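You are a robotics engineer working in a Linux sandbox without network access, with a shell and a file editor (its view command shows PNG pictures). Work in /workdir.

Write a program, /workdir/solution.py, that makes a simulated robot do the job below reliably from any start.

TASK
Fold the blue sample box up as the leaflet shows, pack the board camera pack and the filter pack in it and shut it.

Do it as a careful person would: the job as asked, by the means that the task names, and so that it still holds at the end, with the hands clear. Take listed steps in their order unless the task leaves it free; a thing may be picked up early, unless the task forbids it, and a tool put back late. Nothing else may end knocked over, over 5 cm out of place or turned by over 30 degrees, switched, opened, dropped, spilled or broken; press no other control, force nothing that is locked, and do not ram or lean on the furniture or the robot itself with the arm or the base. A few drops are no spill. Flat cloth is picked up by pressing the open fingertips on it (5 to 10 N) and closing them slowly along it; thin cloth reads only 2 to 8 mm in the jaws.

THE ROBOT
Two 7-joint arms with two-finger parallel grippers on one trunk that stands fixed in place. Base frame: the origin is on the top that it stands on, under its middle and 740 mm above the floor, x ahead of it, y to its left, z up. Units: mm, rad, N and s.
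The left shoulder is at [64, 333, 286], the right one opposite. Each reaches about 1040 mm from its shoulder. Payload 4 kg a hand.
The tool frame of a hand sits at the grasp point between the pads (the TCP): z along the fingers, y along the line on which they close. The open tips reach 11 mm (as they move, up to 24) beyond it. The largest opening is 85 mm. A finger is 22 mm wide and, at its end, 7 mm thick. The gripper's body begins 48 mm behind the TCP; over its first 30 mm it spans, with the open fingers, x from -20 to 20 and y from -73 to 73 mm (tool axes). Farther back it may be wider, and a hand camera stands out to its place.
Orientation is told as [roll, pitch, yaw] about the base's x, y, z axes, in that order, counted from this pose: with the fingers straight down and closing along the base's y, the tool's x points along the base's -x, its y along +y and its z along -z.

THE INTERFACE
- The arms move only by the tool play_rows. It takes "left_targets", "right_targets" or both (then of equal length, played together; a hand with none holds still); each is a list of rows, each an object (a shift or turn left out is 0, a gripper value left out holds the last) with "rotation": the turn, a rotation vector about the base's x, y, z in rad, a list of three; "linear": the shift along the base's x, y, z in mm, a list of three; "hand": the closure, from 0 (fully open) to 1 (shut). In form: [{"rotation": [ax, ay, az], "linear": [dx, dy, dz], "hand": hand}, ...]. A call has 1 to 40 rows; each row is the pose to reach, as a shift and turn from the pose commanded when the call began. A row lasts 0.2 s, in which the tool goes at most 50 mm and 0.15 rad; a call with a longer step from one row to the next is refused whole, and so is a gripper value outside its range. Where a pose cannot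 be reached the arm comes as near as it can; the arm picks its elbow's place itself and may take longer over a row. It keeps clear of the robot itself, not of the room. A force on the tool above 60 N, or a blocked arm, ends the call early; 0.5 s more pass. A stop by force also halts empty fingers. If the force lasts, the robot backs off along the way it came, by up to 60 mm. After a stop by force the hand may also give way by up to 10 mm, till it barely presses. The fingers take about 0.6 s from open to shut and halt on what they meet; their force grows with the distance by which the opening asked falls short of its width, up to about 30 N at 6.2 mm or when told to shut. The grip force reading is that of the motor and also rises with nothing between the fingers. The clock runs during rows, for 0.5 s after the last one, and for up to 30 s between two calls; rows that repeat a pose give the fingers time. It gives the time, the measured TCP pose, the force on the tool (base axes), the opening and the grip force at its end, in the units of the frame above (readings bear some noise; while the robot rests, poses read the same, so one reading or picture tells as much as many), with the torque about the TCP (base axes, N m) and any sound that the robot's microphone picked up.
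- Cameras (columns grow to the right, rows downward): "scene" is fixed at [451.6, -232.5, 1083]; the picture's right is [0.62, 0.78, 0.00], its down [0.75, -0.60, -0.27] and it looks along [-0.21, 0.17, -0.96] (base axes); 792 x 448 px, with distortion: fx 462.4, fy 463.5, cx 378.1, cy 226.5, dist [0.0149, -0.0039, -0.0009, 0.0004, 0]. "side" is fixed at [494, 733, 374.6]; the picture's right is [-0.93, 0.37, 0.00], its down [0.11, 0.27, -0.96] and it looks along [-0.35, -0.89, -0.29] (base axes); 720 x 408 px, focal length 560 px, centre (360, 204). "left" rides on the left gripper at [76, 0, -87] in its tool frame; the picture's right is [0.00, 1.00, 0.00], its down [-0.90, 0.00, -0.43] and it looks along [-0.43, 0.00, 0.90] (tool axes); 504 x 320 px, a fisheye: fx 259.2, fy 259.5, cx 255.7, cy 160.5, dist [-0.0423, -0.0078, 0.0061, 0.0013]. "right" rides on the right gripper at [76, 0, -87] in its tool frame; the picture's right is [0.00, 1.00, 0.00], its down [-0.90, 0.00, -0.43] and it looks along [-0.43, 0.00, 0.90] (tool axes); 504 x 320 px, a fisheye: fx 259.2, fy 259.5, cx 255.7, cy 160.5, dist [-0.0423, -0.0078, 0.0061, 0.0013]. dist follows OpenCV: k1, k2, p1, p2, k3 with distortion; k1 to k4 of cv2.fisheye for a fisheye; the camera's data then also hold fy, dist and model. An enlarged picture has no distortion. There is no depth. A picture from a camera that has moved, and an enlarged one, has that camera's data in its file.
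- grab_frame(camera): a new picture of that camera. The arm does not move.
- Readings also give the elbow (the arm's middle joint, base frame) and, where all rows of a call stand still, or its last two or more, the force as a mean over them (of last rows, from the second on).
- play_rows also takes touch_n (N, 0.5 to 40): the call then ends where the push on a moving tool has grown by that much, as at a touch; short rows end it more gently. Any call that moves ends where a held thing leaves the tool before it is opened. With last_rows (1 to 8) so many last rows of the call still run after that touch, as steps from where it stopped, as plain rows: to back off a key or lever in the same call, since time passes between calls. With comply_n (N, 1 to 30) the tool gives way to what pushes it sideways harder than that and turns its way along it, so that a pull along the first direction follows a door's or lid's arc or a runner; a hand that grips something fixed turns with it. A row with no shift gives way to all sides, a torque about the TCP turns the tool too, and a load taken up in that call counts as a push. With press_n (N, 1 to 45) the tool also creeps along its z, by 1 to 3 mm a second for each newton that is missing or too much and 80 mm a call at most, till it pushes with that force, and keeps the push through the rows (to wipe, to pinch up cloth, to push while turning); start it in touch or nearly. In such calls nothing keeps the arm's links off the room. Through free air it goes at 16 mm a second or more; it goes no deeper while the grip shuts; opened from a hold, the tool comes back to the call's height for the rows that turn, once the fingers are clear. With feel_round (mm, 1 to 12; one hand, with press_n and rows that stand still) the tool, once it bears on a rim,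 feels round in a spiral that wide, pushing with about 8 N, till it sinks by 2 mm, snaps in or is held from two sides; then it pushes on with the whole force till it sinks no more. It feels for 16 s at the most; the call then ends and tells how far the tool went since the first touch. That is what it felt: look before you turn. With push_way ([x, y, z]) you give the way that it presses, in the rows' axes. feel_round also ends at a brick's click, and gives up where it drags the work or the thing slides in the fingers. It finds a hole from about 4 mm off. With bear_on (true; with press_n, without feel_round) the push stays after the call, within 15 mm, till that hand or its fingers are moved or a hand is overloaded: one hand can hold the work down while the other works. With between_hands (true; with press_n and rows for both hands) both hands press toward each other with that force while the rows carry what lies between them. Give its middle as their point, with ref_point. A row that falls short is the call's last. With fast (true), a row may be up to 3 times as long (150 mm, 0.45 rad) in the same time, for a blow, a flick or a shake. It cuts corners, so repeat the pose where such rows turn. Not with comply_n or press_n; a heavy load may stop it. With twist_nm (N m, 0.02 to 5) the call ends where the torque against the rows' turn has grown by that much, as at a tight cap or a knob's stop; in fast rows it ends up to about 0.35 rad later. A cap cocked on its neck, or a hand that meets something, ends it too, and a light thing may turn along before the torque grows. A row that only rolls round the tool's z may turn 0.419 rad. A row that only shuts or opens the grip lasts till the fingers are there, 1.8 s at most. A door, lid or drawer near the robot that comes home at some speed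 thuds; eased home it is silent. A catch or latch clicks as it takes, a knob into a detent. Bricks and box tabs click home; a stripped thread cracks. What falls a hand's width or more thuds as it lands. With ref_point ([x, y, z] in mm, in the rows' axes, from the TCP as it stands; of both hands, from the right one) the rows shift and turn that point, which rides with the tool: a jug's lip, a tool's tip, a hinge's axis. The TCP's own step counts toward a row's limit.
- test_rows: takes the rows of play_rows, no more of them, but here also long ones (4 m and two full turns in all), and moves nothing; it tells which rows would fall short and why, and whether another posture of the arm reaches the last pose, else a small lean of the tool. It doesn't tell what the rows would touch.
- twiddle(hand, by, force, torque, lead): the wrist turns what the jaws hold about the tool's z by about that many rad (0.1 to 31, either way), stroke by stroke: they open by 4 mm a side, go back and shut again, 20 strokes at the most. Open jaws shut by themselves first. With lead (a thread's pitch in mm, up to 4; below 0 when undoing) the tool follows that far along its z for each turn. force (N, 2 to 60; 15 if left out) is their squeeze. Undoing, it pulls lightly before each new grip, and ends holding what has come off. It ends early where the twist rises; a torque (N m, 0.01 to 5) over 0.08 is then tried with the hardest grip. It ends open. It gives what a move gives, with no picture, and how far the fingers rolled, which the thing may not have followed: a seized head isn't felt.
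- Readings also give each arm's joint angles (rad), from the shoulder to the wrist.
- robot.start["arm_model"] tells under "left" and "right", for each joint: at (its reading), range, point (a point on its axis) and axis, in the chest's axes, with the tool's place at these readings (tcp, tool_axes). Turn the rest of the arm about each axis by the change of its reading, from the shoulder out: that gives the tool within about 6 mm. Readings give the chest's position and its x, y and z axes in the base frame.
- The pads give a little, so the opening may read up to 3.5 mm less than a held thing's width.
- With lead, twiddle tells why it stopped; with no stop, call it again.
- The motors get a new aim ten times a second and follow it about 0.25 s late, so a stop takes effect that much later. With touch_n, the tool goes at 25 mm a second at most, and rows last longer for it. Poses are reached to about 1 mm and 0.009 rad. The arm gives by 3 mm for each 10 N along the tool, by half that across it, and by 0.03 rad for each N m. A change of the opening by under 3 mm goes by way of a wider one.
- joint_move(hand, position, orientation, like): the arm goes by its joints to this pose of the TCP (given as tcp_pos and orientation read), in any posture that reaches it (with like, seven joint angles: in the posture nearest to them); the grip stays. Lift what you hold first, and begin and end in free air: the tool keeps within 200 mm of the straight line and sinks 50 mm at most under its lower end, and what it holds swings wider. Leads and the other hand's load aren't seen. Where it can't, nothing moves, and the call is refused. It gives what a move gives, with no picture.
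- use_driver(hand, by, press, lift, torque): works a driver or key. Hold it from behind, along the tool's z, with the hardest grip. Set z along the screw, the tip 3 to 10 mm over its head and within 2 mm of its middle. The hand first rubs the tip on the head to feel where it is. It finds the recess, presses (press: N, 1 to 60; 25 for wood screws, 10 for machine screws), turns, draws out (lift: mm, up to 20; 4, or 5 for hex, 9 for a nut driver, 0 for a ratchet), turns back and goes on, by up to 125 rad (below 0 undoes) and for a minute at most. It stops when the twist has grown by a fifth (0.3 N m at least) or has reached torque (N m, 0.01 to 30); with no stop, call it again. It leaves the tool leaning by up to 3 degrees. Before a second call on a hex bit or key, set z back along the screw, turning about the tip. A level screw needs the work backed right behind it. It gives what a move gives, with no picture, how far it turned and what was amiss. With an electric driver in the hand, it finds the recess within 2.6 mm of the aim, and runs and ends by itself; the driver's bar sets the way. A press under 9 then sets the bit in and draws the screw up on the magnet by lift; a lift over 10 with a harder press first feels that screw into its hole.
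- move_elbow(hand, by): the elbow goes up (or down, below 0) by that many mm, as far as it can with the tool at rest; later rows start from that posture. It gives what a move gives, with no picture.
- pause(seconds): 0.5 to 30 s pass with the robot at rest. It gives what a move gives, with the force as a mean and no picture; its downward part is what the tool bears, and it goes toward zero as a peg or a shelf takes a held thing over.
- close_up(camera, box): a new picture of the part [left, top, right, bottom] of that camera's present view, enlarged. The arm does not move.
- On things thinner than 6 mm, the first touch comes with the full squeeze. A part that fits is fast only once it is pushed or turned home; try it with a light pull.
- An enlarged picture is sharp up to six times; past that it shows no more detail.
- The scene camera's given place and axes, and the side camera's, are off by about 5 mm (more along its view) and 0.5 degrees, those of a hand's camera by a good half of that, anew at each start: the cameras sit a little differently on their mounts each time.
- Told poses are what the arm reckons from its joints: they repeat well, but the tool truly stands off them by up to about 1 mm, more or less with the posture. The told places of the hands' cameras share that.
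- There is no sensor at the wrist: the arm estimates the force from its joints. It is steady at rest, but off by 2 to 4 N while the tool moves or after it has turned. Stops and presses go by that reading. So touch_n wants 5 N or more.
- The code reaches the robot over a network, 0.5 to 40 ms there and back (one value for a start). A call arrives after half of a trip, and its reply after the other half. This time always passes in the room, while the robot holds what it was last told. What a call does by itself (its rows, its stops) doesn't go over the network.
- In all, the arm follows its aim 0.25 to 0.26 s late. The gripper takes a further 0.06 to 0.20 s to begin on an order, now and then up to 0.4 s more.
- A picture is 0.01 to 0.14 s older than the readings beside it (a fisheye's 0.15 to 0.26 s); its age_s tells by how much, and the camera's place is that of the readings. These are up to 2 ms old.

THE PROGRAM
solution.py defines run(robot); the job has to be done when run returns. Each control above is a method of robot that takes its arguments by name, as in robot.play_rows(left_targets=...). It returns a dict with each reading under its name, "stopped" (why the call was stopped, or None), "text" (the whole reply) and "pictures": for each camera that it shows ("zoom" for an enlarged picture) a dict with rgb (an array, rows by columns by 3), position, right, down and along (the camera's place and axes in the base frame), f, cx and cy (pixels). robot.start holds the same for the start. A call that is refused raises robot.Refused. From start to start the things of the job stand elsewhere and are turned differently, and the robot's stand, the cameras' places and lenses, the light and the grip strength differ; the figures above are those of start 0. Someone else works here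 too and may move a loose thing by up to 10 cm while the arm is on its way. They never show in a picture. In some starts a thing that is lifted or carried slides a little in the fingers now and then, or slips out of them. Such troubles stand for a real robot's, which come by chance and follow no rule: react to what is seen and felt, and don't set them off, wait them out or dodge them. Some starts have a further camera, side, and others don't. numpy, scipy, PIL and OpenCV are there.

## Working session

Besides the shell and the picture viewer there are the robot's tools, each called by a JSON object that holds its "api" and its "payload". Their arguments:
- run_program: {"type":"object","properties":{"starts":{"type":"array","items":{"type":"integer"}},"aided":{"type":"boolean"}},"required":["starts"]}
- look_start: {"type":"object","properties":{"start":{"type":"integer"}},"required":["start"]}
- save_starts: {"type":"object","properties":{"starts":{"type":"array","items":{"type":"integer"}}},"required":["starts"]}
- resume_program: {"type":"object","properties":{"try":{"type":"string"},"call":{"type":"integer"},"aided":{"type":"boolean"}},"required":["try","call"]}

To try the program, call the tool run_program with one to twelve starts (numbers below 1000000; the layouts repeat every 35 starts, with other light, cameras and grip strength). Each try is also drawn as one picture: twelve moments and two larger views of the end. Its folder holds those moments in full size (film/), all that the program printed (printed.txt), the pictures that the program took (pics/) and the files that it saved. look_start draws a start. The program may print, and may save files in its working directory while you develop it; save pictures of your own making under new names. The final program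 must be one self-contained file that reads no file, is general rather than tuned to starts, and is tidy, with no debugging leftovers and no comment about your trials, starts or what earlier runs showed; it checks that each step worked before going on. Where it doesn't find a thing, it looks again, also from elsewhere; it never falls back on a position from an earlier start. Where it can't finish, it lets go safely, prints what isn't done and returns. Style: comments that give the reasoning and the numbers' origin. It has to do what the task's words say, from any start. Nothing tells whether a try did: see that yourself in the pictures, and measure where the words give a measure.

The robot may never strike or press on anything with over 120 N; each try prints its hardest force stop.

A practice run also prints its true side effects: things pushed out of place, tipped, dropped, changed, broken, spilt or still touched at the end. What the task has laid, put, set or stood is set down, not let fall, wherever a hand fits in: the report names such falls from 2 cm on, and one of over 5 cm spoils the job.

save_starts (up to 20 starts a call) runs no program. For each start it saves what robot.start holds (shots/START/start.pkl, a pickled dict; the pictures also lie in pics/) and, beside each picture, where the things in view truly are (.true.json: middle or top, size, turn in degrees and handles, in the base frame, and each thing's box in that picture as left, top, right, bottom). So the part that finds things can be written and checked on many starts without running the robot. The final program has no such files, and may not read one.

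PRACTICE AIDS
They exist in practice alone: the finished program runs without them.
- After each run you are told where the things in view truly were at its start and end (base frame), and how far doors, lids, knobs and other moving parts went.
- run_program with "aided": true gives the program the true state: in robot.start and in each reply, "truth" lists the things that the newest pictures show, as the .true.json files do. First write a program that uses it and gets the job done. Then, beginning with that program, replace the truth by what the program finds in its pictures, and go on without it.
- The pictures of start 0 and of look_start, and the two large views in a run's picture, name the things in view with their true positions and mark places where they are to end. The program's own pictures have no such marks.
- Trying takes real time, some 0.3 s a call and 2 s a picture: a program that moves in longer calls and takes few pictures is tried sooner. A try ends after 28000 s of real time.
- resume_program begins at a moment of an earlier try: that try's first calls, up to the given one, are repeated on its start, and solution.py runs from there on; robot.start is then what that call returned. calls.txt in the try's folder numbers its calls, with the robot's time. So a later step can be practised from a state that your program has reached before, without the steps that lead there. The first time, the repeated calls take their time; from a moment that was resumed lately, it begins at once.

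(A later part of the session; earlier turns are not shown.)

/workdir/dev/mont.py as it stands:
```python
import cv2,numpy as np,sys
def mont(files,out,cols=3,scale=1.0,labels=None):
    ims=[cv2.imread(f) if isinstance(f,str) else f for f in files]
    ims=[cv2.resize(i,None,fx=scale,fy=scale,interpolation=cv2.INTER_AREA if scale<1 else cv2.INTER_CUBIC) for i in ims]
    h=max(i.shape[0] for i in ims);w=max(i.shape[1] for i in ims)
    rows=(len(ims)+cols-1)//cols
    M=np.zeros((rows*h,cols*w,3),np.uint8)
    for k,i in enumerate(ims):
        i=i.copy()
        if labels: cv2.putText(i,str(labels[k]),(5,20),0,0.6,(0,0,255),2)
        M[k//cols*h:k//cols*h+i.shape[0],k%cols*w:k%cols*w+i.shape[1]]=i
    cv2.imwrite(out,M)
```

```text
truly, at the start (base frame, mm): blue sample box middle [255.0, -78.0, 2.0], turned 108.0 degrees; board camera pack middle [253.0, -407.0, 10.0], turned -130.0 degrees; blue sample box inside top [251.0, -79.0, 3.0], turned 108.0 degrees; filter pack middle [290.0, 231.0, 9.0], turned -64.0 degrees; blue sample box right front ear middle [301.0, 51.0, 2.0], turned to -0.0 degrees (shut 90.0, open 0.0); blue sample box front wall middle [335.0, -53.0, 2.0], turned to 0.0 degrees (shut 90.0, open 0.0); blue sample box right outer wall middle [219.0, 35.0, 2.0], turned to -0.0 degrees (shut 90.0, open 0.0); blue sample box right wall top middle [208.0, 67.0, 2.0], turned to 0.0 degrees (shut 90.0, open 0.0); blue sample box left front ear middle [367.0, -156.0, 2.0], turned to -0.0 degrees (shut 90.0, open 0.0); blue sample box right inner wall middle [198.0, 99.0, 2.0], turned to 0.0 degrees (shut 90.0, open 0.0); blue sample box left outer wall middle [291.0, -192.0, 2.0], turned to -0.0 degrees (shut 90.0, open 0.0); blue sample box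 right back ear middle [143.0, 0.0, 2.0], turned to 0.0 degrees (shut 90.0, open 0.0); blue sample box back wall middle [174.0, -104.0, 2.0], turned to -0.0 degrees (shut 90.0, open 0.0); blue sample box left wall top middle [301.0, -224.0, 2.0], turned to 0.0 degrees (shut 90.0, open 0.0); blue sample box left back ear middle [209.0, -207.0, 2.0], turned to 0.0 degrees (shut 90.0, open 0.0); blue sample box left inner wall middle [312.0, -255.0, 2.0], turned to 0.0 degrees (shut 90.0, open 0.0)
truly, at the end (base frame, mm): blue sample box middle [268.0, 39.0, 2.0], turned 89.0 degrees; board camera pack middle [263.0, 80.0, 13.0], turned -180.0 degrees; blue sample box inside top [264.0, 40.0, 3.0], turned 89.0 degrees; filter pack middle [261.0, 9.0, 12.0], turned -2.0 degrees; blue sample box right wall top middle [269.0, 125.0, 62.0], turned to 91.4 degrees (shut 90.0, open 0.0); blue sample box right front ear middle [299.0, 124.0, 31.0], turned to 89.5 degrees (shut 90.0, open 0.0); blue sample box right outer wall middle [269.0, 128.0, 32.0], turned to 89.6 degrees (shut 90.0, open 0.0); blue sample box right inner wall middle [269.0, 121.0, 32.0], turned to 87.9 degrees (shut 90.0, open 0.0); blue sample box right lid wing middle [268.0, 116.0, 38.0], turned to 92.2 degrees (shut 90.0, open 0.0); blue sample box right back ear middle [239.0, 125.0, 30.0], turned to 89.5 degrees (shut 90.0, open 0.0); blue sample box left wall top middle [267.0, -46.0, 62.0], turned to 92.5 degrees (shut 90.0, open 0.0); blue sample box lid middle [268.0, 40.0, 60.0], turned to 91.3 degrees (shut 90.0, open 0.0); blue sample box left front ear middle [298.0, -46.0, 31.0], turned to 89.5 degrees (shut 90.0, open 0.0); blue sample box left outer wall middle [267.0, -49.0, 32.0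], turned to 89.6 degrees (shut 90.0, open 0.0); blue sample box front wall middle [322.0, 39.0, 32.0], turned to 89.1 degrees (shut 90.0, open 0.0); blue sample box tuck flap middle [319.0, 39.0, 31.0], turned to 88.3 degrees (shut 90.0, open 0.0)
truly, parts that move: blue sample box right front ear turns from 90 (shut) to 0 (open) degrees: -0 at the start, -21.8 to 148.1 on the way, 89.5 at the end; blue sample box front wall turns from 90 (shut) to 0 (open) degrees: 0 at the start, -9 to 146.2 on the way, 89.1 at the end; blue sample box right outer wall turns from 90 (shut) to 0 (open) degrees: -0 at the start, -0.5 to 90.4 on the way, 89.6 at the end; blue sample box right wall top turns from 90 (shut) to 0 (open) degrees: 0 at the start, 0 to 96.9 on the way, 91.4 at the end; blue sample box left front ear turns from 90 (shut) to 0 (open) degrees: -0 at the start, -21.8 to 148.2 on the way, 89.5 at the end; blue sample box right inner wall turns from 90 (shut) to 0 (open) degrees: 0 at the start, 0 to 108.9 on the way, 87.9 at the end; blue sample box left outer wall turns from 90 (shut) to 0 (open) degrees: -0 at the start, -1.2 to 90.4 on the way, 89.6 at the end; blue sample box right back ear turns from 90 (shut) to 0 (open) degrees: 0 at the start, -47 to 143.8 on the way, 89.5 at the end
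The box is folded, packed and shut.

start 704: the program ran to its end; ended at 785 s after 380 calls; force stops 0; side effects: none; picture: runs/060_start704/film.png
truly, at the start (base frame, mm): blue sample box middle [184.0, 39.0, 2.0], turned 61.0 degrees; board camera pack middle [287.0, -353.0, 10.0], turned 63.0 degrees; blue sample box inside top [181.0, 41.0, 3.0], turned 61.0 degrees; filter pack middle [280.0, 334.0, 9.0], turned -78.0 degrees; blue sample box right inner wall middle [274.0, 202.0, 2.0], turned to 0.0 degrees (shut 90.0, open 0.0); blue sample box right wall top middle [258.0, 173.0, 2.0], turned to 0.0 degrees (shut 90.0, open 0.0); blue sample box front wall middle [258.0, -1.0, 2.0], turned to 0.0 degrees (shut 90.0, open 0.0); blue sample box right front ear middle [309.0, 95.0, 2.0], turned to -0.0 degrees (shut 90.0, open 0.0); blue sample box right outer wall middle [241.0, 144.0, 2.0], turned to -0.0 degrees (shut 90.0, open 0.0); blue sample box left front ear middle [205.0, -96.0, 2.0], turned to -0.0 degrees (shut 90.0, open 0.0); blue sample box right back ear middle [163.0, 174.0, 2.0], turned to 0.0 degrees (shut 90.0, open 0.0); blue sample box left outer wall middle [127.0, -65.0, 2.0], turned to -0.0 degrees (shut 90.0, open 0.0)
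truly, at the end (base frame, mm): blue sample box middle [267.0, 39.0, 2.0], turned 90.0 degrees; board camera pack middle [262.0, 81.0, 13.0], turned 0.0 degrees; blue sample box inside top [263.0, 39.0, 3.0], turned 90.0 degrees; filter pack middle [261.0, 10.0, 12.0], turned 0.0 degrees; blue sample box right wall top middle [267.0, 124.0, 63.0], turned to 89.1 degrees (shut 90.0, open 0.0); blue sample box right front ear middle [297.0, 124.0, 31.0], turned to 89.5 degrees (shut 90.0, open 0.0); blue sample box right outer wall middle [267.0, 127.0, 32.0], turned to 89.5 degrees (shut 90.0, open 0.0); blue sample box right inner wall middle [267.0, 120.0, 33.0], turned to 90.2 degrees (shut 90.0, open 0.0); blue sample box right lid wing middle [266.0, 115.0, 38.0], turned to 92.5 degrees (shut 90.0, open 0.0); blue sample box right back ear middle [237.0, 124.0, 30.0], turned to 89.5 degrees (shut 90.0, open 0.0); blue sample box left wall top middle [267.0, -46.0, 62.0], turned to 92.5 degrees (shut 90.0, open 0.0); blue sample box left front ear middle [298.0, -46.0, 31.0], turned to 89.5 degrees (shut 90.0, open 0.0); blue sample box lid middle [267.0, 39.0, 60.0], turned to 91.3 degrees (shut 90.0, open 0.0); blue sample box left outer wall middle [267.0, -50.0, 32.0], turned to 89.6 degrees (shut 90.0, open 0.0); blue sample box front wall middle [321.0, 39.0, 32.0], turned to 89.1 degrees (shut 90.0, open 0.0); blue sample box tuck flap middle [318.0, 39.0, 31.0], turned to 88.3 degrees (shut 90.0, open 0.0)
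truly, parts that move: blue sample box right inner wall turns from 90 (shut) to 0 (open) degrees: 0 at the start, 0 to 108.9 on the way, 90.2 at the end; blue sample box right wall top turns from 90 (shut) to 0 (open) degrees: 0 at the start, 0 to 92 on the way, 89.1 at the end; blue sample box front wall turns from 90 (shut) to 0 (open) degrees: 0 at the start, -8.9 to 146.1 on the way, 89.1 at the end; blue sample box right front ear turns from 90 (shut) to 0 (open) degrees: -0 at the start, -21.6 to 150.3 on the way, 89.5 at the end; blue sample box right outer wall turns from 90 (shut) to 0 (open) degrees: -0 at the start, -0.3 to 90.4 on the way, 89.5 at the end; blue sample box left front ear turns from 90 (shut) to 0 (open) degrees: -0 at the start, -21.6 to 149.3 on the way, 89.5 at the end; blue sample box right back ear turns from 90 (shut) to 0 (open) degrees: 0 at the start, -38.7 to 140.3 on the way, 89.5 at the end; blue sample box left outer wall turns from 90 (shut) to 0 (open) degrees: -0 at the start, -0.5 to 90.4 on the way, 89.6 at the end
The box is folded, packed and shut.

start 705: the program ran to its end; ended at 694 s after 335 calls; force stops 0; side effects: none; picture: runs/060_start705/film.png
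truly, at the start (base frame, mm): blue sample box middle [217.0, -13.0, 2.0], turned 111.0 degrees; board camera pack middle [181.0, -289.0, 10.0], turned -172.0 degrees; blue sample box inside top [213.0, -14.0, 3.0], turned 111.0 degrees; filter pack middle [180.0, 337.0, 9.0], turned -45.0 degrees; blue sample box right front ear middle [257.0, 118.0, 2.0], turned to -0.0 degrees (shut 90.0, open 0.0); blue sample box front wall middle [296.0, 17.0, 2.0], turned to 0.0 degrees (shut 90.0, open 0.0); blue sample box right outer wall middle [175.0, 99.0, 2.0], turned to -0.0 degrees (shut 90.0, open 0.0); blue sample box right wall top middle [163.0, 130.0, 2.0], turned to 0.0 degrees (shut 90.0, open 0.0); blue sample box right inner wall middle [152.0, 162.0, 2.0], turned to 0.0 degrees (shut 90.0, open 0.0); blue sample box left inner wall middle [282.0, -187.0, 2.0], turned to 0.0 degrees (shut 90.0, open 0.0); blue sample box left front ear middle [333.0, -86.0, 2.0], turned to -0.0 degrees (shut 90.0, open 0.0); blue sample box left wall top middle [270.0, -156.0, 2.0], turned to 0.0 degrees (shut 90.0, open 0.0); blue sample box left outer wall middle [259.0, -124.0, 2.0], turned to -0.0 degrees (shut 90.0, open 0.0); blue sample box right back ear middle [101.0, 60.0, 2.0], turned to 0.0 degrees (shut 90.0, open 0.0)
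truly, at the end (base frame, mm): blue sample box middle [266.0, 39.0, 2.0], turned 90.0 degrees; board camera pack middle [260.0, 81.0, 13.0], turned -179.0 degrees; blue sample box inside top [262.0, 39.0, 3.0], turned 90.0 degrees; filter pack middle [261.0, 9.0, 12.0], turned 0.0 degrees; blue sample box right wall top middle [265.0, 124.0, 63.0], turned to 87.9 degrees (shut 90.0, open 0.0); blue sample box right front ear middle [296.0, 124.0, 31.0], turned to 89.5 degrees (shut 90.0, open 0.0); blue sample box right outer wall middle [265.0, 128.0, 32.0], turned to 89.5 degrees (shut 90.0, open 0.0); blue sample box right inner wall middle [265.0, 120.0, 33.0], turned to 91.4 degrees (shut 90.0, open 0.0); blue sample box right lid wing middle [265.0, 115.0, 38.0], turned to 93.9 degrees (shut 90.0, open 0.0); blue sample box right back ear middle [236.0, 124.0, 30.0], turned to 89.5 degrees (shut 90.0, open 0.0); blue sample box left wall top middle [266.0, -46.0, 62.0], turned to 92.1 degrees (shut 90.0, open 0.0); blue sample box lid middle [266.0, 39.0, 60.0], turned to 91.3 degrees (shut 90.0, open 0.0); blue sample box left front ear middle [297.0, -46.0, 31.0], turned to 89.5 degrees (shut 90.0, open 0.0); blue sample box front wall middle [320.0, 39.0, 32.0], turned to 89.1 degrees (shut 90.0, open 0.0); blue sample box left outer wall middle [267.0, -49.0, 32.0], turned to 89.6 degrees (shut 90.0, open 0.0); blue sample box tuck flap middle [317.0, 39.0, 31.0], turned to 88.3 degrees (shut 90.0, open 0.0)
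truly, parts that move: blue sample box right front ear turns from 90 (shut) to 0 (open) degrees: -0 at the start, -23.5 to 148.8 on the way, 89.5 at the end; blue sample box front wall turns from 90 (shut) to 0 (open) degrees: 0 at the start, -8.6 to 146.8 on the way, 89.1 at the end; blue sample box right outer wall turns from 90 (shut) to 0 (open) degrees: -0 at the start, -0.3 to 90.4 on the way, 89.5 at the end; blue sample box right wall top turns from 90 (shut) to 0 (open) degrees: 0 at the start, 0 to 90.7 on the way, 87.9 at the end; blue sample box right inner wall turns from 90 (shut) to 0 (open) degrees: 0 at the start, 0 to 109.4 on the way, 91.4 at the end; blue sample box left inner wall turns from 90 (shut) to 0 (open) degrees: 0 at the start, 0 to 109.6 on the way, 87.2 at the end; blue sample box left front ear turns from 90 (shut) to 0 (open) degrees: -0 at the start, -23.5 to 150.2 on the way, 89.5 at the end; blue sample box left wall top turns from 90 (shut) to 0 (open) degrees: 0 at the start, -0.3 to 95.8 on the way, 92.1 at the end
The box is folded, packed and shut.

start 706: the program ran to its end; ended at 712 s after 345 calls; force stops 0; side effects: none; picture: runs/060_start706/film.png
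truly, at the start (base frame, mm): blue sample box middle [192.0, 81.0, 2.0], turned 113.0 degrees; board camera pack middle [175.0, -230.0, 10.0], turned -21.0 degrees; blue sample box inside top [189.0, 79.0, 3.0], turned 113.0 degrees; filter pack middle [216.0, 314.0, 9.0], turned -22.0 degrees; blue sample box left front ear middle [312.0, 14.0, 2.0], turned to -0.0 degrees (shut 90.0, open 0.0); blue sample box left inner wall middle [266.0, -90.0, 2.0], turned to 0.0 degrees (shut 90.0, open 0.0); blue sample box left wall top middle [253.0, -60.0, 2.0], turned to 0.0 degrees (shut 90.0, open 0.0); blue sample box left outer wall middle [239.0, -29.0, 2.0], turned to -0.0 degrees (shut 90.0, open 0.0); blue sample box front wall middle [270.0, 114.0, 2.0], turned to 0.0 degrees (shut 90.0, open 0.0); blue sample box left back ear middle [159.0, -52.0, 2.0], turned to 0.0 degrees (shut 90.0, open 0.0); blue sample box back wall middle [115.0, 47.0, 2.0], turned to -0.0 degrees (shut 90.0, open 0.0); blue sample box right front ear middle [226.0, 213.0, 2.0], turned to -0.0 degrees (shut 90.0, open 0.0); blue sample box left lid wing middle [78.0, -77.0, 2.0], turned to 0.0 degrees (shut 90.0, open 0.0)
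truly, at the end (base frame, mm): blue sample box middle [267.0, 39.0, 2.0], turned 90.0 degrees; board camera pack middle [262.0, 81.0, 13.0], turned 1.0 degrees; blue sample box inside top [263.0, 39.0, 3.0], turned 90.0 degrees; filter pack middle [261.0, 9.0, 12.0], turned 1.0 degrees; blue sample box right wall top middle [267.0, 124.0, 63.0], turned to 90.3 degrees (shut 90.0, open 0.0); blue sample box right front ear middle [298.0, 124.0, 31.0], turned to 89.5 degrees (shut 90.0, open 0.0); blue sample box right outer wall middle [267.0, 127.0, 32.0], turned to 89.5 degrees (shut 90.0, open 0.0); blue sample box right inner wall middle [267.0, 120.0, 33.0], turned to 89.0 degrees (shut 90.0, open 0.0); blue sample box right lid wing middle [266.0, 115.0, 38.0], turned to 92.9 degrees (shut 90.0, open 0.0); blue sample box right back ear middle [237.0, 124.0, 30.0], turned to 89.5 degrees (shut 90.0, open 0.0); blue sample box left wall top middle [267.0, -46.0, 62.0], turned to 92.5 degrees (shut 90.0, open 0.0); blue sample box lid middle [267.0, 39.0, 60.0], turned to 91.0 degrees (shut 90.0, open 0.0); blue sample box left front ear middle [298.0, -46.0, 31.0], turned to 89.5 degrees (shut 90.0, open 0.0); blue sample box left outer wall middle [267.0, -50.0, 32.0], turned to 89.6 degrees (shut 90.0, open 0.0); blue sample box front wall middle [322.0, 39.0, 32.0], turned to 89.1 degrees (shut 90.0, open 0.0); blue sample box tuck flap middle [319.0, 39.0, 31.0], turned to 88.6 degrees (shut 90.0, open 0.0)
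truly, parts that move: blue sample box left front ear turns from 90 (shut) to 0 (open) degrees: -0 at the start, -18.4 to 148.4 on the way, 89.5 at the end; blue sample box left inner wall turns from 90 (shut) to 0 (open) degrees: 0 at the start, 0 to 104.2 on the way, 86.8 at the end; blue sample box left wall top turns from 90 (shut) to 0 (open) degrees: 0 at the start, -0.2 to 98.6 on the way, 92.5 at the end; blue sample box left outer wall turns from 90 (shut) to 0 (open) degrees: -0 at the start, -0.8 to 90.4 on the way, 89.6 at the end; blue sample box front wall turns from 90 (shut) to 0 (open) degrees: 0 at the start, -9.5 to 144.8 on the way, 89.1 at the end; blue sample box left back ear turns from 90 (shut) to 0 (open) degrees: 0 at the start, -43.6 to 142.2 on the way, 89.5 at the end; blue sample box back wall turns from 90 (shut) to 0 (open) degrees: -0 at the start, -0 to 152.4 on the way, 86.4 at the end; blue sample box right front ear turns from 90 (shut) to 0 (open) degrees: -0 at the start, -18.4 to 148.8 on the way, 89.5 at the end
The box is folded, packed and shut.

start 707: the program ran to its end; ended at 755 s after 362 calls; force stops 0; side effects: none; picture: runs/060_start707/film.png
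truly, at the start (base frame, mm): blue sample box middle [235.0, -133.0, 2.0], turned 77.0 degrees; board camera pack middle [159.0, -620.0, 10.0], turned 148.0 degrees; blue sample box inside top [231.0, -132.0, 3.0], turned 77.0 degrees; filter pack middle [151.0, 235.0, 9.0], turned -88.0 degrees; blue sample box right front ear middle [341.0, -46.0, 2.0], turned to -0.0 degrees (shut 90.0, open 0.0); blue sample box right wall top middle [270.0, 16.0, 2.0], turned to 0.0 degrees (shut 90.0, open 0.0); blue sample box right outer wall middle [262.0, -17.0, 2.0], turned to -0.0 degrees (shut 90.0, open 0.0); blue sample box right inner wall middle [277.0, 48.0, 2.0], turned to 0.0 degrees (shut 90.0, open 0.0); blue sample box front wall middle [317.0, -152.0, 2.0], turned to 0.0 degrees (shut 90.0, open 0.0); blue sample box right back ear middle [179.0, -8.0, 2.0], turned to 0.0 degrees (shut 90.0, open 0.0); blue sample box back wall middle [153.0, -114.0, 2.0], turned to -0.0 degrees (shut 90.0, open 0.0); blue sample box left front ear middle [291.0, -258.0, 2.0], turned to -0.0 degrees (shut 90.0, open 0.0); blue sample box left outer wall middle [208.0, -249.0, 2.0], turned to -0.0 degrees (shut 90.0, open 0.0); blue sample box right lid wing middle [94.0, 2.0, 2.0], turned to 0.0 degrees (shut 90.0, open 0.0); blue sample box left wall top middle [200.0, -282.0, 2.0], turned to 0.0 degrees (shut 90.0, open 0.0); blue sample box lid middle [72.0, -95.0, 2.0], turned to -0.0 degrees (shut 90.0, open 0.0)
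truly, at the end (base frame, mm): blue sample box middle [267.0, 39.0, 2.0], turned 90.0 degrees; board camera pack middle [261.0, 83.0, 13.0], turned -179.0 degrees; blue sample box inside top [263.0, 39.0, 3.0], turned 90.0 degrees; filter pack middle [262.0, 11.0, 12.0], turned 0.0 degrees; blue sample box right wall top middle [267.0, 125.0, 63.0], turned to 90.3 degrees (shut 90.0, open 0.0); blue sample box right front ear middle [297.0, 125.0, 31.0], turned to 89.5 degrees (shut 90.0, open 0.0); blue sample box right outer wall middle [267.0, 128.0, 32.0], turned to 89.5 degrees (shut 90.0, open 0.0); blue sample box right inner wall middle [267.0, 121.0, 33.0], turned to 89.1 degrees (shut 90.0, open 0.0); blue sample box right lid wing middle [266.0, 116.0, 38.0], turned to 92.3 degrees (shut 90.0, open 0.0); blue sample box right back ear middle [237.0, 124.0, 30.0], turned to 89.5 degrees (shut 90.0, open 0.0); blue sample box left wall top middle [267.0, -46.0, 63.0], turned to 89.5 degrees (shut 90.0, open 0.0); blue sample box lid middle [266.0, 39.0, 60.0], turned to 91.2 degrees (shut 90.0, open 0.0); blue sample box left front ear middle [298.0, -46.0, 31.0], turned to 89.5 degrees (shut 90.0, open 0.0); blue sample box left outer wall middle [267.0, -49.0, 32.0], turned to 89.5 degrees (shut 90.0, open 0.0); blue sample box front wall middle [321.0, 39.0, 32.0], turned to 89.1 degrees (shut 90.0, open 0.0); blue sample box tuck flap middle [318.0, 39.0, 31.0], turned to 88.4 degrees (shut 90.0, open 0.0)
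truly, parts that move: blue sample box right front ear turns from 90 (shut) to 0 (open) degrees: -0 at the start, -22.4 to 146.6 on the way, 89.5 at the end; blue sample box right wall top turns from 90 (shut) to 0 (open) degrees: 0 at the start, -0.1 to 93.5 on the way, 90.3 at the end; blue sample box right outer wall turns from 90 (shut) to 0 (open) degrees: -0 at the start, -0.3 to 90.4 on the way, 89.5 at the end; blue sample box right inner wall turns from 90 (shut) to 0 (open) degrees: 0 at the start, 0 to 109.3 on the way, 89.1 at the end; blue sample box front wall turns from 90 (shut) to 0 (open) degrees: 0 at the start, -8.6 to 146.4 on the way, 89.1 at the end; blue sample box right back ear turns from 90 (shut) to 0 (open) degrees: 0 at the start, -43.1 to 141.7 on the way, 89.5 at the end; blue sample box back wall turns from 90 (shut) to 0 (open) degrees: -0 at the start, -0 to 152.2 on the way, 86.2 at the end; blue sample box left front ear turns from 90 (shut) to 0 (open) degrees: -0 at the start, -22.4 to 149.6 on the way, 89.5 at the end
Setback: a finger of the right hand ran into the board camera pack
The box is folded, packed and shut.

start 708: the program ran to its end; ended at 738 s after 359 calls; force stops 0; side effects: none; picture: runs/060_start708/film.png
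truly, at the start (base frame, mm): blue sample box middle [253.0, 19.0, 2.0], turned 62.0 degrees; board camera pack middle [267.0, -218.0, 10.0], turned 63.0 degrees; blue sample box inside top [250.0, 20.0, 3.0], turned 62.0 degrees; filter pack middle [159.0, 387.0, 9.0], turned -75.0 degrees; blue sample box front wall middle [328.0, -21.0, 2.0], turned to 0.0 degrees (shut 90.0, open 0.0); blue sample box right front ear middle [378.0, 76.0, 2.0], turned to -0.0 degrees (shut 90.0, open 0.0); blue sample box left front ear middle [276.0, -116.0, 2.0], turned to -0.0 degrees (shut 90.0, open 0.0); blue sample box right outer wall middle [309.0, 124.0, 2.0], turned to -0.0 degrees (shut 90.0, open 0.0); blue sample box left outer wall middle [197.0, -87.0, 2.0], turned to -0.0 degrees (shut 90.0, open 0.0); blue sample box right wall top middle [325.0, 154.0, 2.0], turned to 0.0 degrees (shut 90.0, open 0.0); blue sample box left wall top middle [181.0, -116.0, 2.0], turned to 0.0 degrees (shut 90.0, open 0.0); blue sample box right inner wall middle [341.0, 183.0, 2.0], turned to 0.0 degrees (shut 90.0, open 0.0); blue sample box left inner wall middle [166.0, -146.0, 2.0], turned to 0.0 degrees (shut 90.0, open 0.0); blue sample box back wall middle [178.0, 58.0, 2.0], turned to -0.0 degrees (shut 90.0, open 0.0); blue sample box right back ear middle [231.0, 154.0, 2.0], turned to 0.0 degrees (shut 90.0, open 0.0); blue sample box left back ear middle [129.0, -38.0, 2.0], turned to 0.0 degrees (shut 90.0, open 0.0)
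truly, at the end (base frame, mm): blue sample box middle [268.0, 38.0, 2.0], turned 90.0 degrees; board camera pack middle [263.0, 81.0, 13.0], turned -1.0 degrees; blue sample box inside top [264.0, 38.0, 3.0], turned 90.0 degrees; filter pack middle [261.0, 9.0, 12.0], turned -1.0 degrees; blue sample box right wall top middle [268.0, 123.0, 63.0], turned to 89.4 degrees (shut 90.0, open 0.0); blue sample box right front ear middle [299.0, 123.0, 31.0], turned to 89.5 degrees (shut 90.0, open 0.0); blue sample box right outer wall middle [268.0, 126.0, 32.0], turned to 89.5 degrees (shut 90.0, open 0.0); blue sample box right inner wall middle [268.0, 119.0, 33.0], turned to 89.9 degrees (shut 90.0, open 0.0); blue sample box right lid wing middle [267.0, 113.0, 38.0], turned to 93.5 degrees (shut 90.0, open 0.0); blue sample box right back ear middle [238.0, 123.0, 30.0], turned to 89.5 degrees (shut 90.0, open 0.0); blue sample box left wall top middle [267.0, -47.0, 62.0], turned to 91.3 degrees (shut 90.0, open 0.0); blue sample box left front ear middle [298.0, -48.0, 31.0], turned to 89.5 degrees (shut 90.0, open 0.0); blue sample box lid middle [267.0, 38.0, 60.0], turned to 91.8 degrees (shut 90.0, open 0.0); blue sample box left outer wall middle [267.0, -51.0, 32.0], turned to 89.5 degrees (shut 90.0, open 0.0); blue sample box front wall middle [322.0, 37.0, 32.0], turned to 89.6 degrees (shut 90.0, open 0.0); blue sample box tuck flap middle [319.0, 37.0, 31.0], turned to 87.7 degrees (shut 90.0, open 0.0)
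truly, parts that move: blue sample box front wall turns from 90 (shut) to 0 (open) degrees: 0 at the start, -8.8 to 146.9 on the way, 89.6 at the end; blue sample box right front ear turns from 90 (shut) to 0 (open) degrees: -0 at the start, -23.7 to 146.6 on the way, 89.5 at the end; blue sample box left front ear turns from 90 (shut) to 0 (open) degrees: -0 at the start, -23.7 to 147.5 on the way, 89.5 at the end; blue sample box right outer wall turns from 90 (shut) to 0 (open) degrees: -0 at the start, -0.4 to 90.4 on the way, 89.5 at the end; blue sample box left outer wall turns from 90 (shut) to 0 (open) degrees: -0 at the start, -0.8 to 90.4 on the way, 89.5 at the end; blue sample box right wall top turns from 90 (shut) to 0 (open) degrees: 0 at the start, 0 to 92.9 on the way, 89.4 at the end; blue sample box left wall top turns from 90 (shut) to 0 (open) degrees: 0 at the start, -0.3 to 98.2 on the way, 91.3 at the end; blue sample box right inner wall turns from 90 (shut) to 0 (open) degrees: 0 at the start, -0.1 to 109.9 on the way, 89.9 at the end
The box is folded, packed and shut.

start 709: the program ran to its end; ended at 716 s after 345 calls; force stops 0; side effects: none; picture: runs/060_start709/film.png
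truly, at the start (base frame, mm): blue sample box middle [306.0, -145.0, 2.0], turned 93.0 degrees; board camera pack middle [205.0, -430.0, 10.0], turned 144.0 degrees; blue sample box inside top [302.0, -146.0, 3.0], turned 93.0 degrees; filter pack middle [268.0, 149.0, 9.0], turned -35.0 degrees; blue sample box right front ear middle [384.0, -33.0, 2.0], turned to -0.0 degrees (shut 90.0, open 0.0); blue sample box right outer wall middle [300.0, -27.0, 2.0], turned to -0.0 degrees (shut 90.0, open 0.0); blue sample box right wall top middle [299.0, 7.0, 2.0], turned to 0.0 degrees (shut 90.0, open 0.0); blue sample box right inner wall middle [297.0, 41.0, 2.0], turned to 0.0 degrees (shut 90.0, open 0.0); blue sample box front wall middle [390.0, -142.0, 2.0], turned to 0.0 degrees (shut 90.0, open 0.0); blue sample box right back ear middle [218.0, -41.0, 2.0], turned to 0.0 degrees (shut 90.0, open 0.0); blue sample box back wall middle [221.0, -149.0, 2.0], turned to -0.0 degrees (shut 90.0, open 0.0); blue sample box left front ear middle [394.0, -250.0, 2.0], turned to -0.0 degrees (shut 90.0, open 0.0); blue sample box right lid wing middle [134.0, -54.0, 2.0], turned to 0.0 degrees (shut 90.0, open 0.0); blue sample box left outer wall middle [311.0, -264.0, 2.0], turned to -0.0 degrees (shut 90.0, open 0.0); blue sample box lid middle [138.0, -153.0, 2.0], turned to -0.0 degrees (shut 90.0, open 0.0); blue sample box left back ear middle [228.0, -258.0, 2.0], turned to 0.0 degrees (shut 90.0, open 0.0)
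truly, at the end (base frame, mm): blue sample box middle [267.0, 40.0, 2.0], turned 90.0 degrees; board camera pack middle [259.0, 83.0, 13.0], turned 179.0 degrees; blue sample box inside top [263.0, 40.0, 3.0], turned 90.0 degrees; filter pack middle [263.0, 10.0, 12.0], turned 0.0 degrees; blue sample box right wall top middle [267.0, 125.0, 63.0], turned to 90.8 degrees (shut 90.0, open 0.0); blue sample box right front ear middle [297.0, 125.0, 31.0], turned to 89.5 degrees (shut 90.0, open 0.0); blue sample box right outer wall middle [267.0, 129.0, 32.0], turned to 89.5 degrees (shut 90.0, open 0.0); blue sample box right inner wall middle [267.0, 122.0, 32.0], turned to 88.5 degrees (shut 90.0, open 0.0); blue sample box right lid wing middle [266.0, 116.0, 38.0], turned to 93.1 degrees (shut 90.0, open 0.0); blue sample box right back ear middle [237.0, 125.0, 30.0], turned to 89.5 degrees (shut 90.0, open 0.0); blue sample box left wall top middle [267.0, -45.0, 62.0], turned to 92.2 degrees (shut 90.0, open 0.0); blue sample box lid middle [267.0, 40.0, 60.0], turned to 91.3 degrees (shut 90.0, open 0.0); blue sample box front wall middle [321.0, 40.0, 32.0], turned to 89.1 degrees (shut 90.0, open 0.0); blue sample box left front ear middle [297.0, -45.0, 31.0], turned to 89.5 degrees (shut 90.0, open 0.0); blue sample box tuck flap middle [318.0, 40.0, 31.0], turned to 88.3 degrees (shut 90.0, open 0.0); blue sample box left outer wall middle [267.0, -48.0, 32.0], turned to 89.6 degrees (shut 90.0, open 0.0)
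truly, parts that move: blue sample box right front ear turns from 90 (shut) to 0 (open) degrees: -0 at the start, -21.2 to 147.1 on the way, 89.5 at the end; blue sample box right outer wall turns from 90 (shut) to 0 (open) degrees: -0 at the start, -0.3 to 90.4 on the way, 89.5 at the end; blue sample box right wall top turns from 90 (shut) to 0 (open) degrees: 0 at the start, 0 to 93.9 on the way, 90.8 at the end; blue sample box right inner wall turns from 90 (shut) to 0 (open) degrees: 0 at the start, 0 to 108.9 on the way, 88.5 at the end; blue sample box front wall turns from 90 (shut) to 0 (open) degrees: 0 at the start, -8.9 to 145.9 on the way, 89.1 at the end; blue sample box right back ear turns from 90 (shut) to 0 (open) degrees: 0 at the start, -41 to 141.8 on the way, 89.5 at the end; blue sample box back wall turns from 90 (shut) to 0 (open) degrees: -0 at the start, -0.1 to 151.7 on the way, 86.3 at the end; blue sample box left front ear turns from 90 (shut) to 0 (open) degrees: -0 at the start, -21.2 to 148.9 on the way, 89.5 at the end
The box is folded, packed and shut.

start 710: the program ran to its end; ended at 765 s after 364 calls; force stops 0; side effects: none; picture: runs/060_start710/film.png
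truly, at the start (base frame, mm): blue sample box middle [231.0, -135.0, 2.0], turned 84.0 degrees; board camera pack middle [307.0, -521.0, 10.0], turned 63.0 degrees; blue sample box inside top [227.0, -135.0, 3.0], turned 84.0 degrees; filter pack middle [101.0, 206.0, 9.0], turned 88.0 degrees; blue sample box right front ear middle [325.0, -36.0, 2.0], turned to -0.0 degrees (shut 90.0, open 0.0); blue sample box front wall middle [315.0, -144.0, 2.0], turned to 0.0 degrees (shut 90.0, open 0.0); blue sample box right wall top middle [247.0, 17.0, 2.0], turned to 0.0 degrees (shut 90.0, open 0.0); blue sample box right inner wall middle [250.0, 50.0, 2.0], turned to 0.0 degrees (shut 90.0, open 0.0); blue sample box right outer wall middle [243.0, -17.0, 2.0], turned to -0.0 degrees (shut 90.0, open 0.0); blue sample box left inner wall middle [212.0, -320.0, 2.0], turned to 0.0 degrees (shut 90.0, open 0.0); blue sample box left front ear middle [303.0, -252.0, 2.0], turned to -0.0 degrees (shut 90.0, open 0.0)
truly, at the end (base frame, mm): blue sample box middle [266.0, 40.0, 2.0], turned 90.0 degrees; board camera pack middle [260.0, 81.0, 13.0], turned 3.0 degrees; blue sample box inside top [262.0, 40.0, 3.0], turned 90.0 degrees; filter pack middle [260.0, 10.0, 12.0], turned 180.0 degrees; blue sample box right wall top middle [266.0, 125.0, 62.0], turned to 91.3 degrees (shut 90.0, open 0.0); blue sample box right front ear middle [297.0, 125.0, 31.0], turned to 89.5 degrees (shut 90.0, open 0.0); blue sample box right outer wall middle [266.0, 128.0, 32.0], turned to 89.5 degrees (shut 90.0, open 0.0); blue sample box right inner wall middle [266.0, 121.0, 32.0], turned to 88.0 degrees (shut 90.0, open 0.0); blue sample box right lid wing middle [265.0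, 116.0, 38.0], turned to 92.4 degrees (shut 90.0, open 0.0); blue sample box right back ear middle [237.0, 125.0, 30.0], turned to 89.5 degrees (shut 90.0, open 0.0); blue sample box left wall top middle [266.0, -46.0, 63.0], turned to 89.4 degrees (shut 90.0, open 0.0); blue sample box lid middle [266.0, 40.0, 60.0], turned to 91.3 degrees (shut 90.0, open 0.0); blue sample box left front ear middle [297.0, -46.0, 31.0], turned to 89.5 degrees (shut 90.0, open 0.0); blue sample box front wall middle [321.0, 40.0, 32.0], turned to 89.1 degrees (shut 90.0, open 0.0); blue sample box left outer wall middle [266.0, -49.0, 32.0], turned to 89.5 degrees (shut 90.0, open 0.0); blue sample box tuck flap middle [318.0, 40.0, 31.0], turned to 88.3 degrees (shut 90.0, open 0.0)
truly, parts that move: blue sample box right front ear turns from 90 (shut) to 0 (open) degrees: -0 at the start, -19.8 to 147.2 on the way, 89.5 at the end; blue sample box front wall turns from 90 (shut) to 0 (open) degrees: 0 at the start, -8.8 to 145.4 on the way, 89.1 at the end; blue sample box right wall top turns from 90 (shut) to 0 (open) degrees: 0 at the start, 0 to 96.4 on the way, 91.3 at the end; blue sample box right inner wall turns from 90 (shut) to 0 (open) degrees: 0 at the start, 0 to 109.5 on the way, 88 at the end; blue sample box right outer wall turns from 90 (shut) to 0 (open) degrees: -0 at the start, -0.3 to 90.4 on the way, 89.5 at the end; blue sample box left inner wall turns from 90 (shut) to 0 (open) degrees: 0 at the start, 0 to 109.5 on the way, 89.9 at the end; blue sample box left front ear turns from 90 (shut) to 0 (open) degrees: -0 at the start, -19.8 to 148.1 on the way, 89.5 at the end; blue sample box left wall top turns from 90 (shut) to 0 (open) degrees: 0 at the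 start, -0.3 to 98.7 on the way, 89.4 at the end
The box is folded, packed and shut.

start 711: the program ran to its end; ended at 723 s after 343 calls; force stops 0; side effects: none; picture: runs/060_start711/film.png
truly, at the start (base frame, mm): blue sample box middle [219.0, -59.0, 2.0], turned 89.0 degrees; board camera pack middle [278.0, -364.0, 10.0], turned 178.0 degrees; blue sample box inside top [215.0, -59.0, 3.0], turned 89.0 degrees; filter pack middle [195.0, 237.0, 9.0], turned 119.0 degrees; blue sample box right front ear middle [304.0, 48.0, 2.0], turned to -0.0 degrees (shut 90.0, open 0.0); blue sample box front wall middle [303.0, -61.0, 2.0], turned to 0.0 degrees (shut 90.0, open 0.0); blue sample box right wall top middle [222.0, 94.0, 2.0], turned to 0.0 degrees (shut 90.0, open 0.0); blue sample box right inner wall middle [222.0, 127.0, 2.0], turned to 0.0 degrees (shut 90.0, open 0.0); blue sample box right outer wall middle [221.0, 60.0, 2.0], turned to -0.0 degrees (shut 90.0, open 0.0); blue sample box left front ear middle [300.0, -169.0, 2.0], turned to -0.0 degrees (shut 90.0, open 0.0); blue sample box right back ear middle [138.0, 51.0, 2.0], turned to 0.0 degrees (shut 90.0, open 0.0); blue sample box back wall middle [134.0, -58.0, 2.0], turned to -0.0 degrees (shut 90.0, open 0.0); blue sample box left inner wall middle [216.0, -245.0, 2.0], turned to 0.0 degrees (shut 90.0, open 0.0); blue sample box left outer wall middle [217.0, -178.0, 2.0], turned to -0.0 degrees (shut 90.0, open 0.0); blue sample box left wall top middle [216.0, -212.0, 2.0], turned to 0.0 degrees (shut 90.0, open 0.0)
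truly, at the end (base frame, mm): blue sample box middle [265.0, 40.0, 2.0], turned 90.0 degrees; board camera pack middle [262.0, 82.0, 13.0], turned -180.0 degrees; blue sample box inside top [261.0, 40.0, 3.0], turned 90.0 degrees; filter pack middle [260.0, 11.0, 12.0], turned 179.0 degrees; blue sample box right wall top middle [266.0, 125.0, 63.0], turned to 89.4 degrees (shut 90.0, open 0.0); blue sample box right front ear middle [296.0, 125.0, 31.0], turned to 89.5 degrees (shut 90.0, open 0.0); blue sample box right outer wall middle [266.0, 128.0, 32.0], turned to 89.5 degrees (shut 90.0, open 0.0); blue sample box right inner wall middle [266.0, 121.0, 33.0], turned to 90.0 degrees (shut 90.0, open 0.0); blue sample box right lid wing middle [265.0, 116.0, 38.0], turned to 91.3 degrees (shut 90.0, open 0.0); blue sample box right back ear middle [236.0, 125.0, 30.0], turned to 89.5 degrees (shut 90.0, open 0.0); blue sample box left wall top middle [265.0, -46.0, 62.0], turned to 91.2 degrees (shut 90.0, open 0.0); blue sample box lid middle [265.0, 40.0, 60.0], turned to 91.3 degrees (shut 90.0, open 0.0); blue sample box left front ear middle [296.0, -46.0, 31.0], turned to 89.5 degrees (shut 90.0, open 0.0); blue sample box front wall middle [320.0, 40.0, 32.0], turned to 89.1 degrees (shut 90.0, open 0.0); blue sample box tuck flap middle [317.0, 40.0, 31.0], turned to 88.3 degrees (shut 90.0, open 0.0); blue sample box left outer wall middle [265.0, -49.0, 32.0], turned to 89.5 degrees (shut 90.0, open 0.0)
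truly, parts that move: blue sample box right front ear turns from 90 (shut) to 0 (open) degrees: -0 at the start, -21.9 to 148.6 on the way, 89.5 at the end; blue sample box front wall turns from 90 (shut) to 0 (open) degrees: 0 at the start, -8.7 to 146.2 on the way, 89.1 at the end; blue sample box right wall top turns from 90 (shut) to 0 (open) degrees: 0 at the start, 0 to 95.7 on the way, 89.4 at the end; blue sample box right inner wall turns from 90 (shut) to 0 (open) degrees: 0 at the start, 0 to 109.1 on the way, 90 at the end; blue sample box right outer wall turns from 90 (shut) to 0 (open) degrees: -0 at the start, -0.4 to 90.4 on the way, 89.5 at the end; blue sample box left front ear turns from 90 (shut) to 0 (open) degrees: -0 at the start, -21.9 to 149.4 on the way, 89.5 at the end; blue sample box right back ear turns from 90 (shut) to 0 (open) degrees: 0 at the start, -45.6 to 143 on the way, 89.5 at the end; blue sample box back wall turns from 90 (shut) to 0 (open) degrees: -0 at the start, -0 to 152.9 on the way, 86.5 at the end
The box is folded, packed and shut.
```

```bash
cd /workdir/dev; md5sum ../solution.py; ls ../runs/060_start700/film; python3 - <<'E'
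from mont import mont
import cv2,glob
ims=[];L=[]
for d in sorted(glob.glob('/workdir/runs/060_*')):
    P=sorted(glob.glob(d+'/pics/*_right.png'))[-1];im=cv2.imread(P);ims.append(im[20:190,30:270]);L.append(d[-3:])
mont(ims,'a.png',4,1.5,L)
E
```

```text
37696dc246345fd012738f15d67079d3  ../solution.py
00_0s.png
01_38s.png
02_60s.png
03_105s.png
04_131s.png
05_169s.png
06_217s.png
07_273s.png
08_346s.png
09_482s.png
10_600s.png
11_716s.png
```

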